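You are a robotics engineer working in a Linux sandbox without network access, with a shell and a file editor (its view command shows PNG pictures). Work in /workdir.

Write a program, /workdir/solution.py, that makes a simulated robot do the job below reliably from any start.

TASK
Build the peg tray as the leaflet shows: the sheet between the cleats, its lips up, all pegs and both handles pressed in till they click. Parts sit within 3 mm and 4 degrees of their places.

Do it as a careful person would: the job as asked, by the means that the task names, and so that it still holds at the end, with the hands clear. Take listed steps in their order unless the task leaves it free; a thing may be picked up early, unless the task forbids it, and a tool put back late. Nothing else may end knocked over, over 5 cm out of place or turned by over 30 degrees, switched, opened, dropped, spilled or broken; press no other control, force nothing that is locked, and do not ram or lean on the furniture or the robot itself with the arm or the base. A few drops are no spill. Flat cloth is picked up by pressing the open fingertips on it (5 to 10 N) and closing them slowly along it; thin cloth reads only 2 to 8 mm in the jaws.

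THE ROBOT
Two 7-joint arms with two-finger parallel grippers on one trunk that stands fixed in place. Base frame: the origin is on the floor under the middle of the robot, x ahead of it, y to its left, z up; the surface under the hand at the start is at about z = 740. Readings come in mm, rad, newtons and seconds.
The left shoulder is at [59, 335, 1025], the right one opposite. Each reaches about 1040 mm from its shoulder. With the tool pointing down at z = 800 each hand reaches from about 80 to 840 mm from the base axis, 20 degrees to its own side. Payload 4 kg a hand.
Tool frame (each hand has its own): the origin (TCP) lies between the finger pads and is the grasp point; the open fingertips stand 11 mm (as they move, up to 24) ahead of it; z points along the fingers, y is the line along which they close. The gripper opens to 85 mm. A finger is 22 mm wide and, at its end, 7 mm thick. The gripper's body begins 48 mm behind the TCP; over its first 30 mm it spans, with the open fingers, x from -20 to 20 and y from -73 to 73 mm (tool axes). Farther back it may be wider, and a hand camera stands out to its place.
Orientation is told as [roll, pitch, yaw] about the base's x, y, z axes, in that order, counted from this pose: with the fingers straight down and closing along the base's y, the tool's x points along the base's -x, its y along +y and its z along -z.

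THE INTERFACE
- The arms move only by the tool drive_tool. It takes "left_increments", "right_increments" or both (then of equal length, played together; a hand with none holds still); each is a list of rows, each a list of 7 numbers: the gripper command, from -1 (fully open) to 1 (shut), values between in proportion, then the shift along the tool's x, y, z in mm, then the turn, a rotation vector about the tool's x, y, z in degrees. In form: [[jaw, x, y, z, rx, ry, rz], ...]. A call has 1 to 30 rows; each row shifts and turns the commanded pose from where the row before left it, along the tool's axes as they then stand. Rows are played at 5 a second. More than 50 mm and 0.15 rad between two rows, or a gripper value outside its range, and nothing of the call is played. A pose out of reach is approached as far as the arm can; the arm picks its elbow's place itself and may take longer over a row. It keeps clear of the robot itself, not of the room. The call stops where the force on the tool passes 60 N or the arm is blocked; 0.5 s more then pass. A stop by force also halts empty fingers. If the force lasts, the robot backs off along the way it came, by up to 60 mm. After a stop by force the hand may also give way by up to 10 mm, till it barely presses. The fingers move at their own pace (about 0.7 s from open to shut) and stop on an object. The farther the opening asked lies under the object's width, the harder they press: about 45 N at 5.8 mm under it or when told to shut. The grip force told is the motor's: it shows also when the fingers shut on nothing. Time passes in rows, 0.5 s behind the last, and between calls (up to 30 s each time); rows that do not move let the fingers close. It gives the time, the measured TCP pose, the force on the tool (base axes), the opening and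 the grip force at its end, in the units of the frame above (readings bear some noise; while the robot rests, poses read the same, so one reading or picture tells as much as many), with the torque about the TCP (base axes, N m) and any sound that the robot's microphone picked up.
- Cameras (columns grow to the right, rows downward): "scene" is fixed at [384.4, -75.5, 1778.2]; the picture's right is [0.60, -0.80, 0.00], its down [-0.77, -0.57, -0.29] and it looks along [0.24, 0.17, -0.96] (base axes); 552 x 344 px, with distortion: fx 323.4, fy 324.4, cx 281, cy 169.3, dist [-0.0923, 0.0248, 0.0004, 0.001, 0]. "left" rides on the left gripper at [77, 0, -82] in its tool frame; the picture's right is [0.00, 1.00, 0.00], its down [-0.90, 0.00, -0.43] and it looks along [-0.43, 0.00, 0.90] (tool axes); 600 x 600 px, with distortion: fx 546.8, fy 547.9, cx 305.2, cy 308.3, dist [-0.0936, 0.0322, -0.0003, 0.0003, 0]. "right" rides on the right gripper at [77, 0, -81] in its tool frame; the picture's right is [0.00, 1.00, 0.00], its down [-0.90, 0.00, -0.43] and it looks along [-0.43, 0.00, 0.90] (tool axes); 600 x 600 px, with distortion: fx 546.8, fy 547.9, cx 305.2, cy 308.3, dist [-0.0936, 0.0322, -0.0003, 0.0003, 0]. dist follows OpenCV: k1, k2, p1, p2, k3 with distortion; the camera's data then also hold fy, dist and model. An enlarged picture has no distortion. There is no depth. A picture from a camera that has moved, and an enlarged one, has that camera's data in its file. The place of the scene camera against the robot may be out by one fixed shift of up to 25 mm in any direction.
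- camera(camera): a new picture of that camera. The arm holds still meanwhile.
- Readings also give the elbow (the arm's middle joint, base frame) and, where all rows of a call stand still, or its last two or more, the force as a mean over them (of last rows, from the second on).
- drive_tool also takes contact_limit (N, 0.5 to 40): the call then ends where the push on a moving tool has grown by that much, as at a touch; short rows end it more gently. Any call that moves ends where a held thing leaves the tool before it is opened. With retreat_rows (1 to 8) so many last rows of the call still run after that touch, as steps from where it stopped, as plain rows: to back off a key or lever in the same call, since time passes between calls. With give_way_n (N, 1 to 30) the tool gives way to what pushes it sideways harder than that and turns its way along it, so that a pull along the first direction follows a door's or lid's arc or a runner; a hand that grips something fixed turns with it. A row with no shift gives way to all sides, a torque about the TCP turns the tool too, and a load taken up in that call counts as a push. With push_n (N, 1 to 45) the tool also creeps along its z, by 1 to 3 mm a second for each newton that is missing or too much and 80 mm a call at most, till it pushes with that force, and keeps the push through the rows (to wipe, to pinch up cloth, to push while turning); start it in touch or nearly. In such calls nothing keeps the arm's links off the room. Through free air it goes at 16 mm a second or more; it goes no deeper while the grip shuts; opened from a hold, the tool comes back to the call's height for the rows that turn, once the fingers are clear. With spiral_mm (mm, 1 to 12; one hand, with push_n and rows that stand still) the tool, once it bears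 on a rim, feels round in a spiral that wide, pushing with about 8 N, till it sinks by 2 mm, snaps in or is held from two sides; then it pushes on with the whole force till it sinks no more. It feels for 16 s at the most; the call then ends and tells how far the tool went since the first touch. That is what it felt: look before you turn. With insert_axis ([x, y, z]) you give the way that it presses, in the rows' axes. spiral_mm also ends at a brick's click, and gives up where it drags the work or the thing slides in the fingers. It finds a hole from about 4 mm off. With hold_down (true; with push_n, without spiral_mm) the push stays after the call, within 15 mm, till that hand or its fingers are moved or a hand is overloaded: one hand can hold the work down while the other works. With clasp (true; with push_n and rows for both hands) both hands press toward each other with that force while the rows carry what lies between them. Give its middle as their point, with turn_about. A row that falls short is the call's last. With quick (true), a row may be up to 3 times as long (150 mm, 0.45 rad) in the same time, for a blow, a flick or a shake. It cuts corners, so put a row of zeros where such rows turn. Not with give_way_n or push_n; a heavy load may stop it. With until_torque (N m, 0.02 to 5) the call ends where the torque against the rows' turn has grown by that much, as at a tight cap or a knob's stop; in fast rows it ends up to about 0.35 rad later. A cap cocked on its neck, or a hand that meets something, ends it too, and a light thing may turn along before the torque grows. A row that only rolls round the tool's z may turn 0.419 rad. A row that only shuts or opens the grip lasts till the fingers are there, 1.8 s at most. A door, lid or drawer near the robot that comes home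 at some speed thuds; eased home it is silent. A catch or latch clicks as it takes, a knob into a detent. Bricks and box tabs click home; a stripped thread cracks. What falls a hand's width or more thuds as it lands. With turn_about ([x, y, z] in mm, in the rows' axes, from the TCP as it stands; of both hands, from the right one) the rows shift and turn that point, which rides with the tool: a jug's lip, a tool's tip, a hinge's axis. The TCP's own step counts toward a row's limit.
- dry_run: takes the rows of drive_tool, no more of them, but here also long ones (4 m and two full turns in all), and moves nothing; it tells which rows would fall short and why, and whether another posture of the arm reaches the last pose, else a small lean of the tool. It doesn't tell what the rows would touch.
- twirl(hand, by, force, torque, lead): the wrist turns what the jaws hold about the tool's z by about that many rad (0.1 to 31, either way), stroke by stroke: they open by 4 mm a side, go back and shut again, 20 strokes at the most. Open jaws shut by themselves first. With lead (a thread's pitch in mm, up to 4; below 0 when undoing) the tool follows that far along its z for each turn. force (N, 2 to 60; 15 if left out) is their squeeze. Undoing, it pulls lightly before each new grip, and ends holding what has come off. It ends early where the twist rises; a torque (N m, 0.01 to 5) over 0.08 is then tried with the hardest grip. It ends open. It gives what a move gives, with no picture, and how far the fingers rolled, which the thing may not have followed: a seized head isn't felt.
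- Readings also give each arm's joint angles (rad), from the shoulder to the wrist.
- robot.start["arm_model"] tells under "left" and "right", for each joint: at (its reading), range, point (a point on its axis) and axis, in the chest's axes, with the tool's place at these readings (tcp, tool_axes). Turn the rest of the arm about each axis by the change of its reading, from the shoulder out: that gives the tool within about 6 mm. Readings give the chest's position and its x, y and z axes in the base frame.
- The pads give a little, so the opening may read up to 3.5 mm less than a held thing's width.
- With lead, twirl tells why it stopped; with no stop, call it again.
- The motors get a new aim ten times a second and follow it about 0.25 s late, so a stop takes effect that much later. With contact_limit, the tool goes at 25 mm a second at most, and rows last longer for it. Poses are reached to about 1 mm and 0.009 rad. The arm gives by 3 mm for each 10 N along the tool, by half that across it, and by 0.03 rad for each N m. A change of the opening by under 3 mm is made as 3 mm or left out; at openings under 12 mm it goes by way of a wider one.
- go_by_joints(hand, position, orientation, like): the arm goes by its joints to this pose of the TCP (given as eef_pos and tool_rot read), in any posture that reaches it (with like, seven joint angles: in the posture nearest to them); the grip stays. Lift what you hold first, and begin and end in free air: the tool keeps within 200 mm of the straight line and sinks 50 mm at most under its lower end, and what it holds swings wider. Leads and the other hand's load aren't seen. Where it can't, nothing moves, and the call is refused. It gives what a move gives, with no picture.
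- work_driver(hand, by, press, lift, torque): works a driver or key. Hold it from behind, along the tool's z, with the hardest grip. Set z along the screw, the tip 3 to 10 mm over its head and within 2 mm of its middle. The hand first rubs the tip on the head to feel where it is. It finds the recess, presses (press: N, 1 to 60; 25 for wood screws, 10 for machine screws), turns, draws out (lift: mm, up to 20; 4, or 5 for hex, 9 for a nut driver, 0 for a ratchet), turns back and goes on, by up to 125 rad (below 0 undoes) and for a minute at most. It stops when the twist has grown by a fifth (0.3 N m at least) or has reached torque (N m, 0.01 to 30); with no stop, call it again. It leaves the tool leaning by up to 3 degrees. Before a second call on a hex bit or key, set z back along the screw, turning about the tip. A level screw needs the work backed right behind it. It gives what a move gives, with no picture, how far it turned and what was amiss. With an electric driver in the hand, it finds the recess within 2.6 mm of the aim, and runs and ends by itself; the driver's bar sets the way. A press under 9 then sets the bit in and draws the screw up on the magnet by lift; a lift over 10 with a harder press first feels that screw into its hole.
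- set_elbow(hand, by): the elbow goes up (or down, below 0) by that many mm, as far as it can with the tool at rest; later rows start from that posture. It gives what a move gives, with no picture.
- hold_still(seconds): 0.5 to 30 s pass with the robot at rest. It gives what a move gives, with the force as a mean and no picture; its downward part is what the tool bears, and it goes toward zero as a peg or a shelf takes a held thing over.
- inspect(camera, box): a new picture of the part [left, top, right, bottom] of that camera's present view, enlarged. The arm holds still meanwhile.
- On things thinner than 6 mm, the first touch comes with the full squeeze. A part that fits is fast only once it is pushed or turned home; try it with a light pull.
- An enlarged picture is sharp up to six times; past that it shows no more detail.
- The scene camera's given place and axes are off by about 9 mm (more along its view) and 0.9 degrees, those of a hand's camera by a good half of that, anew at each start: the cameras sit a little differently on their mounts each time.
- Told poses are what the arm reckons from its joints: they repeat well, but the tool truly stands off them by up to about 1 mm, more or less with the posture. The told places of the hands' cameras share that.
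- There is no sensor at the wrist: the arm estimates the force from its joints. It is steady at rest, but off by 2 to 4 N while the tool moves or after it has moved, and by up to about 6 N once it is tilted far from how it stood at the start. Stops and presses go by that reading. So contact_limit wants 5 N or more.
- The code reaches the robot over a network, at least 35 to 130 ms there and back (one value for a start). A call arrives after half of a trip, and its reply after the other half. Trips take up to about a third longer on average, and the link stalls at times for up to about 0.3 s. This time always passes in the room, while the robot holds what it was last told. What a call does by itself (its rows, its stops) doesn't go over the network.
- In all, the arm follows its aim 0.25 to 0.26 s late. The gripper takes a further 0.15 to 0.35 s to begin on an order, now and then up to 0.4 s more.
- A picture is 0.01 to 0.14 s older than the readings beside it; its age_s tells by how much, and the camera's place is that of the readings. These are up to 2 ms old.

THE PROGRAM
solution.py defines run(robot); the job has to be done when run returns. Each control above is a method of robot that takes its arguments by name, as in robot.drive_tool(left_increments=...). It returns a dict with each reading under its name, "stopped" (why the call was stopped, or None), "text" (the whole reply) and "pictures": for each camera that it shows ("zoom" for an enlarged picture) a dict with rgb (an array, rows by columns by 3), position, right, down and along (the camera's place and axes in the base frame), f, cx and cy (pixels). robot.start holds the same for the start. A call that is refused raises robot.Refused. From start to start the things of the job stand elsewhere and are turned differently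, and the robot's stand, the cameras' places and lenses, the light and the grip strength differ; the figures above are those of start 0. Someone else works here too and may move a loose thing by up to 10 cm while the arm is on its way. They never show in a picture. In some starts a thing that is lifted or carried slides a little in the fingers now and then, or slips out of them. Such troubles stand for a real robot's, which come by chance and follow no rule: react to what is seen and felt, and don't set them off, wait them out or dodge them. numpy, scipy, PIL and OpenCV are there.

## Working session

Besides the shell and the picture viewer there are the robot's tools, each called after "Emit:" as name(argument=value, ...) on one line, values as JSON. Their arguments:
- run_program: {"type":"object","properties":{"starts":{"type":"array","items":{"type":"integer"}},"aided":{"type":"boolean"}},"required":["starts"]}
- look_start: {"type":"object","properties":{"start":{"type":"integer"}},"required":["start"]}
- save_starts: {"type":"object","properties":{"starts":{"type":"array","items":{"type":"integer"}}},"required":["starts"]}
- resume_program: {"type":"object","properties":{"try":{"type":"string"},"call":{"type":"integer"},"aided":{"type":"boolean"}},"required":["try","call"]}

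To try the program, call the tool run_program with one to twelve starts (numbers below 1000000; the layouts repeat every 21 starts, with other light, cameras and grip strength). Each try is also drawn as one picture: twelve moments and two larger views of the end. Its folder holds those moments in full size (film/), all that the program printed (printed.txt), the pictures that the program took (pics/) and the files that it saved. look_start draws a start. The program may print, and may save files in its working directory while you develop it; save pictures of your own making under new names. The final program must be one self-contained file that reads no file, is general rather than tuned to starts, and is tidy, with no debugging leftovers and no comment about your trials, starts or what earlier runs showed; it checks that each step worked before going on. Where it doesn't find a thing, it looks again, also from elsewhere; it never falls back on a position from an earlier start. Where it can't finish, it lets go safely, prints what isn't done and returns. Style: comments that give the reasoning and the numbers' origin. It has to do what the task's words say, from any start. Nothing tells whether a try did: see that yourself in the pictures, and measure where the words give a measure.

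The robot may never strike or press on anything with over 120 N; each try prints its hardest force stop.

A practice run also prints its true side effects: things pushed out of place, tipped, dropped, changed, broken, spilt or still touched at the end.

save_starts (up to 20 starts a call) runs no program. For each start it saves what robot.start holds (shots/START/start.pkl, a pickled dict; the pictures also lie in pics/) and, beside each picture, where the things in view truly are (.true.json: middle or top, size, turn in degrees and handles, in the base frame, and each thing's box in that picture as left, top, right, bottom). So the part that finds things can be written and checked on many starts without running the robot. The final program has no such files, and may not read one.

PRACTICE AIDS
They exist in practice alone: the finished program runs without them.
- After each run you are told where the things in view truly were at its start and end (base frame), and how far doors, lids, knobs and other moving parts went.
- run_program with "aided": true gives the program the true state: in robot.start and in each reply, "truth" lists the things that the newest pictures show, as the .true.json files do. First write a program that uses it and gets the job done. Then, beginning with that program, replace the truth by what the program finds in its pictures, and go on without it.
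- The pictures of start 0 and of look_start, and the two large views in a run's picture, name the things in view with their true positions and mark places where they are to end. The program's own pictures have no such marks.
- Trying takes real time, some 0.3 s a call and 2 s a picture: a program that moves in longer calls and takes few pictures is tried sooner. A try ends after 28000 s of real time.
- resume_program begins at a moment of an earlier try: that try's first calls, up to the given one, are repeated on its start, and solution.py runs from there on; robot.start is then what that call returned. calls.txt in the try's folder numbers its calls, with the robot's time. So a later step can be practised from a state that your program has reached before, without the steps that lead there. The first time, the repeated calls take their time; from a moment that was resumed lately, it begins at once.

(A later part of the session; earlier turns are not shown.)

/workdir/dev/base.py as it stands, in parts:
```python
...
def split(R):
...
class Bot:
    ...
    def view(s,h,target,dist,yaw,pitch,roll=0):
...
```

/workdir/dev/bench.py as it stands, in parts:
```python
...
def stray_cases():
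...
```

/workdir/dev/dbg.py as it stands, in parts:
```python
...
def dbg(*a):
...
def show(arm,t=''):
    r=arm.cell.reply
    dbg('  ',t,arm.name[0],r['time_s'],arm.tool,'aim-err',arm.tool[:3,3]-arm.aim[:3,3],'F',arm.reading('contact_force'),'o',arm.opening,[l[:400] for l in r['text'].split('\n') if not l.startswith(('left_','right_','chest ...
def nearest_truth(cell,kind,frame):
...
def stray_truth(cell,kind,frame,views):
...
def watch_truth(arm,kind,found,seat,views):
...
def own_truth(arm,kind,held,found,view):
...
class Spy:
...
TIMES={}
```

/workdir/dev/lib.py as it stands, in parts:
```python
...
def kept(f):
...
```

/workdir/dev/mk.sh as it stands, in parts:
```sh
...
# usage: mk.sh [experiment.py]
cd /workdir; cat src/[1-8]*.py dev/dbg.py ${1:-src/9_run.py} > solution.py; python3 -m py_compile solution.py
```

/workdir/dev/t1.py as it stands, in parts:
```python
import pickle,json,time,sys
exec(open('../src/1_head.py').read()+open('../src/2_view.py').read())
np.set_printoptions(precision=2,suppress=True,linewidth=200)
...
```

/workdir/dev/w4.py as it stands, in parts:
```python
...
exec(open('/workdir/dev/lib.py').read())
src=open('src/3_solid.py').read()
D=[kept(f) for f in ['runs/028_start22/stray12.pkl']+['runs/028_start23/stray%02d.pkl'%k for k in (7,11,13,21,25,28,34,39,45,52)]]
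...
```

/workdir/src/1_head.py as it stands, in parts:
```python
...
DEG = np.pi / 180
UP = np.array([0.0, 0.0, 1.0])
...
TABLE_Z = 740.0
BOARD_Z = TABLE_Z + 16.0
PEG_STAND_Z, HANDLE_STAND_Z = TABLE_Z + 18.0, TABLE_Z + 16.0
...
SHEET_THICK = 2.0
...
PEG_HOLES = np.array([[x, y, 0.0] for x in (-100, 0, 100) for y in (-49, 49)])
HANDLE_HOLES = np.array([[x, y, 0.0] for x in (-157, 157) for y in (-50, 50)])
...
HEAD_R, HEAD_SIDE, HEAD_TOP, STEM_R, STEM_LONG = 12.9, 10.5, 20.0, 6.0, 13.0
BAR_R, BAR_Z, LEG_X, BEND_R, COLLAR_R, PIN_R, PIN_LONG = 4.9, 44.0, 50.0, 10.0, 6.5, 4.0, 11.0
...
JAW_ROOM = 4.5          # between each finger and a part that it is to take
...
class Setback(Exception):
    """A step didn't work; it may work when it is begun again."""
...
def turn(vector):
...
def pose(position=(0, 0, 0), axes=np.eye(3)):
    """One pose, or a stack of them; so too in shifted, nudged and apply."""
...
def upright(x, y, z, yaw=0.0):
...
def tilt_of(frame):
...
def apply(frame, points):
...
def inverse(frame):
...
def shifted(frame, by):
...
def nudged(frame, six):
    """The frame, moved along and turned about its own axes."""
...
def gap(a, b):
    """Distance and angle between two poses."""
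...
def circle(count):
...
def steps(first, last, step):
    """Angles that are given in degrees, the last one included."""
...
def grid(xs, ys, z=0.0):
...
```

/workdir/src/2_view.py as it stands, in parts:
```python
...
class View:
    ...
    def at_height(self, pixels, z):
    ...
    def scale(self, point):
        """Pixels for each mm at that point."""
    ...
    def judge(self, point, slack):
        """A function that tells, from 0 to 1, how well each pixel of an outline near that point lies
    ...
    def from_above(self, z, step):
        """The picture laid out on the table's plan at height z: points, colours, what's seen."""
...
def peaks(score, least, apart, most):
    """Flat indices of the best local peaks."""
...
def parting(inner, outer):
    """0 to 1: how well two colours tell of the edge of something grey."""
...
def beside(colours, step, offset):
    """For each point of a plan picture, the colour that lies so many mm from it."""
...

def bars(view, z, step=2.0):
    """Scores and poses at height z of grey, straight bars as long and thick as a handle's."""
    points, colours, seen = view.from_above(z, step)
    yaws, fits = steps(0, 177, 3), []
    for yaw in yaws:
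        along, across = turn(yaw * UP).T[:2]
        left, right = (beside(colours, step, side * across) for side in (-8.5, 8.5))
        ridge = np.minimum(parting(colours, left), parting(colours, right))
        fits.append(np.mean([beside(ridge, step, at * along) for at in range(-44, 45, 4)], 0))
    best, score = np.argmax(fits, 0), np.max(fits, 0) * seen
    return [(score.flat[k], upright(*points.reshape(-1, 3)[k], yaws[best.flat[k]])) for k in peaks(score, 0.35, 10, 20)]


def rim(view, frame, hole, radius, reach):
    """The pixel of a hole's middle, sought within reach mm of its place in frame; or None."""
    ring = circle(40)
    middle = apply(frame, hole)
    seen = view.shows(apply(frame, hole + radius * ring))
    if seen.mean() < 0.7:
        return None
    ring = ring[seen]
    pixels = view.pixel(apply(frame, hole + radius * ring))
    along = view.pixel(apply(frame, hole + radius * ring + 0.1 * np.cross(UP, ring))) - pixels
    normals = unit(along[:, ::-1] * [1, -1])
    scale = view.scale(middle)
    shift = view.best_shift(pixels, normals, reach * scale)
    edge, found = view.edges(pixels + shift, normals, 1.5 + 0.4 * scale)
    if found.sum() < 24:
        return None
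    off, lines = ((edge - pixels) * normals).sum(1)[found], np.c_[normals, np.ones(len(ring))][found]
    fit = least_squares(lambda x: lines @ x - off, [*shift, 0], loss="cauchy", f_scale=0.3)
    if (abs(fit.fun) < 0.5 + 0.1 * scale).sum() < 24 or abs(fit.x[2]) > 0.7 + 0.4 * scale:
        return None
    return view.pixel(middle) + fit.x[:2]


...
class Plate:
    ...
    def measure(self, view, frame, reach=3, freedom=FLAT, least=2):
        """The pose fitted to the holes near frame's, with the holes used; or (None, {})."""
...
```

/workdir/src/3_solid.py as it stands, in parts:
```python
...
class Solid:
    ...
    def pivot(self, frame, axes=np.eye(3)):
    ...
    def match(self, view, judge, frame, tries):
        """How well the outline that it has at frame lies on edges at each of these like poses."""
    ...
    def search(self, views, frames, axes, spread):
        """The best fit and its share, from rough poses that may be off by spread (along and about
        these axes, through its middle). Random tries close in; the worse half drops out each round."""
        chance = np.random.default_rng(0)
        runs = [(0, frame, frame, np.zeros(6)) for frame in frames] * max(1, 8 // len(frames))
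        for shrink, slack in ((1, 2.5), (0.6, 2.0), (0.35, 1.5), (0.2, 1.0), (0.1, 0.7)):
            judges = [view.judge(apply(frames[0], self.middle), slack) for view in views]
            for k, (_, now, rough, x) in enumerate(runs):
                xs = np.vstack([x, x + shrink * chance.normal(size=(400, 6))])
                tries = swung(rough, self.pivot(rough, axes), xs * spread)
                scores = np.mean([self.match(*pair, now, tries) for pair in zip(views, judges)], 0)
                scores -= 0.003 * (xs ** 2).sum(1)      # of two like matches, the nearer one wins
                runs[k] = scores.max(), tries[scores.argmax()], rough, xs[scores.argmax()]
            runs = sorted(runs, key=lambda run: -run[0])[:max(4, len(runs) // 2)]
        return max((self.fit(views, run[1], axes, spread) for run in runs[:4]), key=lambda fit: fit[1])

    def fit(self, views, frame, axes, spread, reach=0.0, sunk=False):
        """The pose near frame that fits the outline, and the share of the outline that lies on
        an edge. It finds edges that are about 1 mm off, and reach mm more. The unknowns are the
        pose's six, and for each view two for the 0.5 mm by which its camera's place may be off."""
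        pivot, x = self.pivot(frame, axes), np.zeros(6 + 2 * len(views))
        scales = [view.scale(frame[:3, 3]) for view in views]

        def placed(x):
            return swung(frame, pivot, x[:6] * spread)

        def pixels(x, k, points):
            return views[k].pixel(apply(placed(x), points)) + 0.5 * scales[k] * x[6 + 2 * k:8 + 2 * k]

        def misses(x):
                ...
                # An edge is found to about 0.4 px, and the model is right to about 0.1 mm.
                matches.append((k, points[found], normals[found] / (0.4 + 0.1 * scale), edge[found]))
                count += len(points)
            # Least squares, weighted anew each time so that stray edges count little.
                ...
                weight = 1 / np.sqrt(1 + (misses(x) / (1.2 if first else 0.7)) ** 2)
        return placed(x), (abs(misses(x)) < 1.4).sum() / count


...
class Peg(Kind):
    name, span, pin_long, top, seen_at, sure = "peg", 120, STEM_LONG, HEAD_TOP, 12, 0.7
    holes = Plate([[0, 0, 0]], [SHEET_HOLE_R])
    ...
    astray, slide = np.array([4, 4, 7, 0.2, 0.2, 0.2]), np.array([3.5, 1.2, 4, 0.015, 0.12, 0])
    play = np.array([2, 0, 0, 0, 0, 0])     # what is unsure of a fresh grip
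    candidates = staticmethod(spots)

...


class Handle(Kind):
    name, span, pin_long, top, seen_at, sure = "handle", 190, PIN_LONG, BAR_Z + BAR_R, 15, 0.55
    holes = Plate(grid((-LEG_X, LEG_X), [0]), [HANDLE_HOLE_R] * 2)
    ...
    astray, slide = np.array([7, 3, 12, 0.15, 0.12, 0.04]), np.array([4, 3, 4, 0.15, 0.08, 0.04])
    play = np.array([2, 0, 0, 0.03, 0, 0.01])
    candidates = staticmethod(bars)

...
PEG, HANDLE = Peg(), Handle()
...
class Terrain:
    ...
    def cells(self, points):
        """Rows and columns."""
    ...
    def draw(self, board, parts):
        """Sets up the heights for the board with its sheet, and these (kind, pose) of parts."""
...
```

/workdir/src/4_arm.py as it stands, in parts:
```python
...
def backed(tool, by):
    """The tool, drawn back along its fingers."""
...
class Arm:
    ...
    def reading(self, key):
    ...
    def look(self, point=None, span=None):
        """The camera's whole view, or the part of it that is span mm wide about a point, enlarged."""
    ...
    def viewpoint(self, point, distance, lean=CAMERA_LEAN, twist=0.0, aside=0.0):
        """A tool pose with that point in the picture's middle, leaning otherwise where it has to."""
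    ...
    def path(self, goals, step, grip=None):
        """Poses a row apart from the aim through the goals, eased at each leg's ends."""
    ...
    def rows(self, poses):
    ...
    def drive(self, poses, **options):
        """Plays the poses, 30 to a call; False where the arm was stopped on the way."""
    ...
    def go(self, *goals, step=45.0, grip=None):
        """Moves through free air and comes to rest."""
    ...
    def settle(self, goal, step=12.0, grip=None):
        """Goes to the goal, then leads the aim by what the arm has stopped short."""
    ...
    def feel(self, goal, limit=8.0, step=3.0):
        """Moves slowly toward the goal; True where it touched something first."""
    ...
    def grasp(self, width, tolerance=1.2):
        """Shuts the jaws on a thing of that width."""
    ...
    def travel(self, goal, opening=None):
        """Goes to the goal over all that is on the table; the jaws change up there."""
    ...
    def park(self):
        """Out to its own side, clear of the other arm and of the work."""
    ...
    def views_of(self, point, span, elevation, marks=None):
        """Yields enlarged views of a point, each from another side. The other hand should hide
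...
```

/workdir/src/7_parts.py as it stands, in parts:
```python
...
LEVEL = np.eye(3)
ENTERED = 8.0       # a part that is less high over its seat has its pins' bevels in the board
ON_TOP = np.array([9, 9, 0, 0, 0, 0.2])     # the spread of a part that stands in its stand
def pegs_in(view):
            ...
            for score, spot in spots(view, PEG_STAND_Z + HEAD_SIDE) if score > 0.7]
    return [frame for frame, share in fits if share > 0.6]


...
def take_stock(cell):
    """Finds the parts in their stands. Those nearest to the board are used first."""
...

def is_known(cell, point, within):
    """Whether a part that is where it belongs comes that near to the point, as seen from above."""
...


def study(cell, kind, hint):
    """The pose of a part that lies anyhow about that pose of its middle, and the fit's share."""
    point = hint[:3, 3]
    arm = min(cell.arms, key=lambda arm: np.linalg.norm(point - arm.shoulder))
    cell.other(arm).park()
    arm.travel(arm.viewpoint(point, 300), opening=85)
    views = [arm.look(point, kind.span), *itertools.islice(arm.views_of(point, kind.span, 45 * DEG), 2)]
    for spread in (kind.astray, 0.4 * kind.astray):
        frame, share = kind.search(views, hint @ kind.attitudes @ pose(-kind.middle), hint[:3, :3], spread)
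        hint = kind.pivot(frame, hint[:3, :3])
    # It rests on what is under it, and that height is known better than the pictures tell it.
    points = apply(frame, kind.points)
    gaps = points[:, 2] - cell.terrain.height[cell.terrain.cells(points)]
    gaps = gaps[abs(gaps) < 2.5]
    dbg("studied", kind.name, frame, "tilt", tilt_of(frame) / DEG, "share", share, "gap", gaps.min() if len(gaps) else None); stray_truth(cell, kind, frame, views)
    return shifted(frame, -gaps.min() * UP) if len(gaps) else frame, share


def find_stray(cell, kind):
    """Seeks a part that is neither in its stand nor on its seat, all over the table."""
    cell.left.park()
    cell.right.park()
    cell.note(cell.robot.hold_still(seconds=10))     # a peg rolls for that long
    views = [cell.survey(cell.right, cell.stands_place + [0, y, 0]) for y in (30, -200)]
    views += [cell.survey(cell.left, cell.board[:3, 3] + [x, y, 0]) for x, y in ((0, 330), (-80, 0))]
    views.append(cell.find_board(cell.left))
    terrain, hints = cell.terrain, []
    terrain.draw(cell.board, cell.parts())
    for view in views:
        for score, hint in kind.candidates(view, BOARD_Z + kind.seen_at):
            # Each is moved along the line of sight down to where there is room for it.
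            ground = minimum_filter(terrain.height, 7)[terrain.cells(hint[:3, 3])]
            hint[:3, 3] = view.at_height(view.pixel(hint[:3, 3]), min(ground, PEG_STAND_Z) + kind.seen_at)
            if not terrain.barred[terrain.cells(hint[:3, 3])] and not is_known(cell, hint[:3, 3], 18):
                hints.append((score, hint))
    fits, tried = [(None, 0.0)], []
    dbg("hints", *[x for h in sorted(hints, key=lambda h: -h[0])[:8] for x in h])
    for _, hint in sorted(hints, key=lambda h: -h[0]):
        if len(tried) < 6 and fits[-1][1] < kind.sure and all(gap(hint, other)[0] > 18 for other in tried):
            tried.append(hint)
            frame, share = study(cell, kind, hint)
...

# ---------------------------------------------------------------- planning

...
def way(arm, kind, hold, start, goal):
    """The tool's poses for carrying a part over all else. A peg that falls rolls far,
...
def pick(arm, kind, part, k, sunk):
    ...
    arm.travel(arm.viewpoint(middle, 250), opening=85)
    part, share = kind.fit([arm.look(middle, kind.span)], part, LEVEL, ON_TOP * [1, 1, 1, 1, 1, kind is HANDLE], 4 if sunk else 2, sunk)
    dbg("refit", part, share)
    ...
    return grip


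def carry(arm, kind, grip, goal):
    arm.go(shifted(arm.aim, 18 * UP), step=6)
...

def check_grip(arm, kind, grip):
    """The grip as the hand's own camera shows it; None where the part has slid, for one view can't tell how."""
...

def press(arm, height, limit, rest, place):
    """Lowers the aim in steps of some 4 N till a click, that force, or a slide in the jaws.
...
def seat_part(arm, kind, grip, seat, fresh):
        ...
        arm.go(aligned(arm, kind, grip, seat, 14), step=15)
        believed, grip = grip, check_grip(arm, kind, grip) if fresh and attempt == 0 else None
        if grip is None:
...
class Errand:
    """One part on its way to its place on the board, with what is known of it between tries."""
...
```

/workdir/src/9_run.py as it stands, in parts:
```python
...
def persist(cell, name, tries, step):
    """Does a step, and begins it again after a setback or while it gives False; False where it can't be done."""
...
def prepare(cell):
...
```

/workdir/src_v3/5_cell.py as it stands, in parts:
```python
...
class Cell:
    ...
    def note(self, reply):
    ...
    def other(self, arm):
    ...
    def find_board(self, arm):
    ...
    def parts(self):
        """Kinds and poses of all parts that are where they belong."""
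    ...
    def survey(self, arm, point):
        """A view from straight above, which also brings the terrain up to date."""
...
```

```bash
cd /workdir; export OMP_NUM_THREADS=1 OPENBLAS_NUM_THREADS=1; python3 - <<'EOF'
def sub(f,a,b):
    s=open(f).read(); assert s.count(a)==1,(f,a,s.count(a)); open(f,'w').write(s.replace(a,b))
def between(f,a,b,new):
    s=open(f).read(); i=s.index(a); j=s.index(b,i) if b else len(s); open(f,'w').write(s[:i]+new+s[j:])
f='src/3_solid.py'
sub(f,'''        """The pose near frame that fits the outline, and the share of the outline that lies on
        an edge. It finds edges that are about 1 mm off, and reach mm more. The unknowns are the
        pose's six, and for each view two for the 0.5 mm by which its camera's place may be off."""''',
'''        """The pose near frame that fits the outline, and a mark from 0 to 1 for the fit. It finds
        edges that are about 1 mm off, and reach mm more. Each view may also shift a little, as its
        camera's place is unsure; less than the 0.5 mm that it is, for a view's errors hang together."""''')
sub(f,'0.5 * scales[k]','0.1 * scales[k]')
sub(f,'''        return placed(x), (abs(misses(x)) < 1.4).sum() / count
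''','''        found = placed(x)
        likeness = [self.match(view, view.judge(apply(found, self.middle), 1.5), found, found[None]) for view in views]
        return found, (np.mean(likeness) + (abs(misses(x)) < 1.4).sum() / count) / 2
''')
sub(f,'"""The best fit and its share,','"""The best fit and its mark,')
sub(f,'''    play = np.array([2, 0, 0, 0, 0, 0])     # what is unsure of a fresh grip
''','')
sub(f,'''    play = np.array([2, 0, 0, 0.03, 0, 0.01])
''','')
between('src/2_view.py','def bars(','def rim(','''def bars(view, z, step=2.0):
    """Scores and poses at height z of grey, straight bars as long and thick as a handle's.
    Lips and edges look much the same, so two legs to one side add to the score."""
    points, colours, seen = view.from_above(z, step)
    yaws, ridges, fits = steps(0, 177, 3), [], []
    for yaw in yaws:
        left, right = (beside(colours, step, side * turn(yaw * UP)[:, 1]) for side in (-8.5, 8.5))
        ridges.append(np.minimum(parting(colours, left), parting(colours, right)).astype(np.float32))

    def along(ridge, yaw, xs, ys):
        return np.mean([beside(ridge, step, at) for at in grid(xs, ys) @ turn(yaw * UP).T], 0)

    for yaw, ridge, crossing in zip(yaws, ridges, np.roll(ridges, len(yaws) // 2, 0)):
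        legs = [[along(crossing, yaw, [x], side * np.arange(14, 40, 5)) for x in (-LEG_X, LEG_X)] for side in (-1, 1)]
        fits.append(along(ridge, yaw, range(-44, 45, 4), [0]) + 0.5 * np.min(legs, 1).max(0))
    best, score = np.argmax(fits, 0), np.max(fits, 0) * seen
    return [(score.flat[k], upright(*points.reshape(-1, 3)[k], yaws[best.flat[k]])) for k in peaks(score, 0.4, 10, 20)]


''')
EOF
cat > dev/w5.py <<'EOF'
exec(open('/workdir/dev/lib.py').read())
print('own',[round(float(PEG.fit(d['views'],d['held'],d['held'][:3,:3],np.array([2,0,0,0,0,0]),3)[1]),2) for d in map(kept,sorted(glob.glob('runs/028*/own*.pkl'))) if d['kind'] is PEG])
print('own 3mm off',[round(float(PEG.fit(d['views'],nudged(d['held'],[0,4,0,0,0,0]),d['held'][:3,:3],np.array([2,0,0,0,0,0]),3)[1]),2) for d in map(kept,sorted(glob.glob('runs/028*/own*.pkl'))) if d['kind'] is PEG])
for f in sorted(glob.glob('runs/02[78]*/watch*.pkl')):
    d=kept(f); k=d['kind']; print(k.name[0],'%.2f/%.2f'%(k.fit(d['views'],d['frame'],d['frame'][:3,:3],k.slide)[1],k.fit(d['views'],nudged(d['frame'],[6,3,2,0,0,0]),d['frame'][:3,:3],k.slide)[1]),end='; ')
print()
exec(open('dev/bench.py').read().split("if __name__")[0])
for s,kind,V,t in stray_cases():
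    if kind is HANDLE:
        t0=time.time(); c=kind.candidates(V[0],762); print(s,t['tilt'],[('%.2f'%sc)+'*'*int(np.linalg.norm(h[:2,3]-t['centre'][:2])<45) for sc,h in c[:6]],'%.1fs'%(time.time()-t0))
EOF
python3 dev/w5.py
```

```text
own [0.43, 0.49, 0.46, 0.49, 0.38, 0.41, 0.72, 0.63, 0.72, 0.74, 0.68, 0.7]
own 3mm off [0.38, 0.34, 0.41, 0.33, 0.38, 0.32, 0.3, 0.3, 0.33, 0.31, 0.29, 0.37]
p 0.61/0.32; p 0.53/0.27; p 0.47/0.28; p 0.63/0.35; p 0.56/0.00; p 0.61/0.34; p 0.60/0.29; h 0.58/0.37; h 0.66/0.35; p 0.62/0.32; h 0.63/0.37; h 0.63/0.33; h 0.67/0.38; h 0.64/0.29; 
0 73 ['1.26*', '0.65', '0.62', '0.57', '0.56*', '0.54'] 1.3s
0 75 ['1.23*', '0.63', '0.62*', '0.59', '0.57', '0.57'] 1.2s
1 92 ['1.26*', '0.65', '0.61', '0.55*', '0.53', '0.49'] 1.1s
1 0 ['0.96*', '0.50', '0.47', '0.44', '0.42', '0.42'] 1.6s
5 149 ['1.15*', '0.88', '0.79', '0.77', '0.77', '0.76'] 1.3s
5 92 ['0.99*', '0.53*', '0.48', '0.48', '0.47', '0.44'] 1.2s
6 92 ['1.28*', '0.64*', '0.59', '0.59', '0.53', '0.50'] 1.5s
6 114 ['1.26*', '0.60*', '0.57', '0.55', '0.49', '0.47'] 1.3s
7 92 ['1.29*', '0.70', '0.63', '0.58', '0.55', '0.50*'] 1.2s
7 92 ['1.11*', '0.54', '0.53', '0.52', '0.52', '0.51'] 1.2s
8 125 ['1.11*', '0.60', '0.47', '0.46', '0.45', '0.44*'] 1.5s
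8 92 ['1.30*', '0.82', '0.74*', '0.68', '0.67', '0.60'] 1.3s
10 114 ['1.31*', '0.91', '0.84', '0.84', '0.75', '0.74'] 1.4s
10 0 ['1.02*', '1.00*', '0.68', '0.61', '0.58', '0.55'] 1.3s
```

```bash
cd /workdir; export OMP_NUM_THREADS=1 OPENBLAS_NUM_THREADS=1; python3 - <<'EOF'
def sub(f,a,b):
    s=open(f).read(); assert s.count(a)==1,(f,a,s.count(a)); open(f,'w').write(s.replace(a,b))
def between(f,a,b,new):
    s=open(f).read(); i=s.index(a); j=s.index(b,i) if b else len(s); open(f,'w').write(s[:i]+new+s[j:])
f='src/3_solid.py'
sub(f,'name, span, pin_long, top, seen_at, sure = "peg", 120, STEM_LONG, HEAD_TOP, 12, 0.7','name, span, pin_long, top, seen_at = "peg", 120, STEM_LONG, HEAD_TOP, 12')
sub(f,'name, span, pin_long, top, seen_at, sure = "handle", 190, PIN_LONG, BAR_Z + BAR_R, 15, 0.55','name, span, pin_long, top, seen_at = "handle", 190, PIN_LONG, BAR_Z + BAR_R, 15')
f='src/7_parts.py'
sub(f,'ENTERED = 8.0','LIKELY, SURE = 0.44, 0.58       # marks of a fit: a wrong one gets some 0.35, a right one 0.5 to 0.9\nENTERED = 8.0')
sub(f,'return [frame for frame, share in fits if share > 0.6]','return [frame for frame, mark in fits if mark > SURE]')
between(f,'def is_known(','# ---------------------------------------------------------------- planning','''def study(cell, kind, hint):
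    """The pose of a part that lies anyhow about that pose of its middle, and the fit's mark."""
    point = hint[:3, 3]
    arm = min(cell.arms, key=lambda arm: np.linalg.norm(point - arm.shoulder))
    cell.other(arm).park()
    arm.travel(arm.viewpoint(point, 300), opening=85)
    views = [arm.look(point, kind.span), *itertools.islice(arm.views_of(point, kind.span, 45 * DEG), 2)]
    for spread in (kind.astray, 0.4 * kind.astray):
        frame, mark = kind.search(views, hint @ kind.attitudes @ pose(-kind.middle), hint[:3, :3], spread)
        hint = kind.pivot(frame, hint[:3, :3])
    dbg("studied", kind.name, frame, "tilt", tilt_of(frame) / DEG, "mark", mark, len(views)); stray_truth(cell, kind, frame, views)
    if any(gap(kind.pivot(other), kind.pivot(frame))[0] < 10 for _, other in cell.parts()):
        mark = 0.0
    return shifted(frame, max(TABLE_Z - apply(frame, kind.points)[:, 2].min(), 0) * UP), mark


def hints_of(cell, kind):
    """Rough poses of the middles of all that looks like such a part and isn't accounted for, best first."""
    views = [cell.survey(cell.right, cell.stands_place + [0, y, 0]) for y in (30, -200)]
    views += [cell.survey(cell.left, cell.board[:3, 3] + [x, y, 0]) for x, y in ((0, 330), (-80, 0))]
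    views.append(cell.find_board(cell.left))
    terrain, hints = cell.terrain, []
    terrain.draw(cell.board, cell.parts())
    ground = np.minimum(minimum_filter(terrain.height, 7), PEG_STAND_Z)
    known = np.concatenate([FAR_OFF] + [apply(frame, other.points) for other, frame in cell.parts()])
    for view in views:
        for score, hint in kind.candidates(view, BOARD_Z + kind.seen_at):
            # Each is moved along the line of sight down to where there is room for it.
            pixel = view.pixel(hint[:3, 3])
            hint[:3, 3] = point = view.at_height(pixel, ground[terrain.cells(hint[:3, 3])] + kind.seen_at)
            if (not terrain.barred[terrain.cells(point)]
                    and np.linalg.norm(view.pixel(known) - pixel, axis=1).min() > 7 * view.scale(point)):
                hints.append((score, hint))
    dbg("hints", *[x for h in sorted(hints, key=lambda h: -h[0])[:6] for x in (h[0], h[1][:2, 3])])
    return [hint for _, hint in sorted(hints, key=lambda h: -h[0])]


def find_stray(cell, kind):
    """Seeks a part that is neither in its stand nor on its seat, all over the table."""
    cell.left.park()
    cell.right.park()
    cell.note(cell.robot.hold_still(seconds=10))     # a peg rolls for that long
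    fits, tried = [(None, 0.0)], []
    for hint in hints_of(cell, kind):
        if len(tried) < 5 and fits[-1][1] < SURE and all(gap(hint, other)[0] > 18 for other in tried):
            tried.append(hint)
            fits.append(study(cell, kind, hint))
    frame, mark = max(fits, key=lambda fit: fit[1])
    if mark < LIKELY + 0.04:
        raise Setback("it isn't to be seen")
    return frame


''')
sub(f,'np.concatenate([FAR_OFF] + ','np.concatenate([np.zeros((1, 3))] + ')
between(f,'    part, share = kind.fit([arm.look(middle','def carry(','''    part, mark = kind.fit([arm.look(middle, kind.span)], part, LEVEL, ON_TOP * [1, 1, 1, 1, 1, kind is HANDLE], 4 if sunk else 2, sunk)
    dbg("refit", part, mark)
    if mark < LIKELY:
        raise Setback("it isn't where it was")
    tool = part @ kind.holds[k]
    arm.travel(backed(tool, 40), opening=kind.widths[k] + 2 * JAW_ROOM)
    arm.settle(backed(tool, 18))
    # Of a handle that lies, the pads get 5 mm at best, so they go down to the ground.
    if arm.feel(backed(arm.aim, -18), 7) or kind is HANDLE and not sunk and arm.feel(shifted(arm.aim, -5 * UP), 6, 1):
        arm.drive([shifted(arm.tool, 0.4 * UP)] * 2)
        dbg("TOUCHED", (inverse(tool) @ arm.tool)[:3, 3], (arm.tool - tool)[:3, 3])
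    if (inverse(tool) @ arm.tool)[2, 3] < -3:
        raise Setback("the fingers came down on something")
    arm.drive([arm.aim] * 2)
    grip = inverse(arm.tool) @ part
    grip[1, 3] = inverse(kind.holds[k])[1, 3]       # the jaws centre it
    arm.grasp(kind.widths[k], 2 if kind.true[k] else 8)
    dbg("grasped", arm.opening, arm.reading("grasp_force"), arm.force)
    return grip


''')
between(f,'def check_grip(','def press(','''def check_grip(arm, grip):
    """A peg's pose in the tool by the hand's own camera; None where it has slid, for one view can't tell how."""
    held = arm.tool @ grip
    view = arm.look(apply(held, PEG.middle), PEG.span)
    found, mark = PEG.fit([view], held, held[:3, :3], 2 * np.eye(6)[0], 3)
    dbg("own", mark, inverse(held) @ found); own_truth(arm, PEG, held, found, view)
    return inverse(arm.tool) @ found if mark > LIKELY and gap(found, held)[0] < 1.2 else None


def watch(arm, kind, grip, seat):
    """The other hand looks at the held part and at its holes from two sides. Gives
    grip and seat as it sees them; what the two arms differ by is the same in both."""
    eye, held, views = arm.cell.other(arm), arm.tool @ grip, []
    rims = (kind.holes.holes[:, None] + 7 * circle(12)).reshape(-1, 3)
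    pins = np.concatenate(kind.pins)
    marks = np.r_[apply(seat, rims), apply(held, np.r_[pins[::len(pins) // 16], kind.points[::len(kind.points) // 40]])]
    for view in eye.views_of(apply(seat, (kind.pin_long + kind.top / 2) * UP), kind.span, 33 * DEG, marks):
        seen = kind.holes.measure(view, seat, 8, least=len(kind.holes.holes))[0]
        if seen is None:
            dbg("NOHOLE")
            continue
        if views:
            view.frame = seat @ inverse(seen) @ view.frame
        else:
            seat = seen
        views.append(view)
        if len(views) == 2:
            break
    eye.park()
    if not views:
        raise Setback("the holes aren't where they were")
    for spread in (kind.slide, 2.5 * kind.slide):
        found, mark = kind.search(views, [held], held[:3, :3], spread)
        dbg("watched", len(views), "mark", mark, "in seat", inverse(seat) @ found, "slid", inverse(held) @ found, "SLID" if gap(found, held)[0] > 4 or gap(found, held)[1] > 3 * DEG else ""); watch_truth(arm, kind, found, seat, views)
        if mark > LIKELY:
            return inverse(arm.tool) @ found, seat
    dbg("UNSEEN")
    return grip, seat


''')
sub(f,'check_grip(arm, kind, grip) if fresh and attempt == 0 else None','check_grip(arm, grip) if fresh and kind is PEG and attempt == 0 else None')
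s=open('dev/dbg.py').read()
s=s.replace("            for l in r['text']","            if r.get('time_s',0)>CAP: dbg('DONE CAP'); raise SystemExit\n            for l in r['text']")+"CAP=2000\n"
open('dev/dbg.py','w').write(s)
EOF
cat > dev/e8.py <<'EOF'

# induced drops: each of a few parts is let fall once, somewhere on its way
PARTS=[0,4,6]
def run(robot):
    global carry, mount_parts
    robot = Spy(robot); cell = Cell(robot)
    chance = np.random.default_rng(int(abs(robot.start['left_eef_pos'][0]*1000+robot.start['pictures']['left']['rgb'].sum()))%100000)
    real = carry; todo=[False]
    def carry(arm, kind, grip, goal):
        if not todo[0]: return real(arm, kind, grip, goal)
        todo[0]=False
        arm.go(shifted(arm.aim, 18 * UP), step=6)
        poses = arm.path(way(arm, kind, inverse(grip), arm.aim, goal @ inverse(grip)), 30)[:30]
        n = chance.integers(0, max(len(poses)-3,1)); rows = arm.rows(poses[:n+4])
        for r in rows[n:]: r[0] = 1-2*(arm.opening+8)/85
        cell.reply = robot.drive_tool(**{arm.name+'_increments': rows}); arm.holding=False
        dbg('INDUCED', n, len(poses), arm.tool)
        raise Setback('induced')
    if not (prepare(cell) and persist(cell, "finding the parts", 2, lambda: take_stock(cell))): return
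    places = [(PEG, pose(hole + SHEET_THICK * UP)) for hole in PEG_HOLES]
    places += [(HANDLE, upright(end * HANDLE_HOLES[-1, 0], 0, 0, np.pi / 2)) for end in chance.permutation([1, -1])]
    order = list(chance.permutation(6)[:2])+[6]
    for number in order:
        kind, place = places[number]; todo[0]=True
        dbg("PART", number, cell.robot.n, cell.reply["time_s"])
        if persist(cell, f"part {number}", 6, Errand(cell, kind, place).advance):
            cell.mounted.append((kind, place)); dbg('DONE part', number, cell.reply['time_s'])
    import time; dbg("DONE", len(cell.mounted), cell.reply["time_s"], TIMES, time.process_time())
EOF
sed -i 's/CAP=2000/CAP=1500/' dev/dbg.py; dev/mk.sh dev/e8.py
```

```text
(no output)
```

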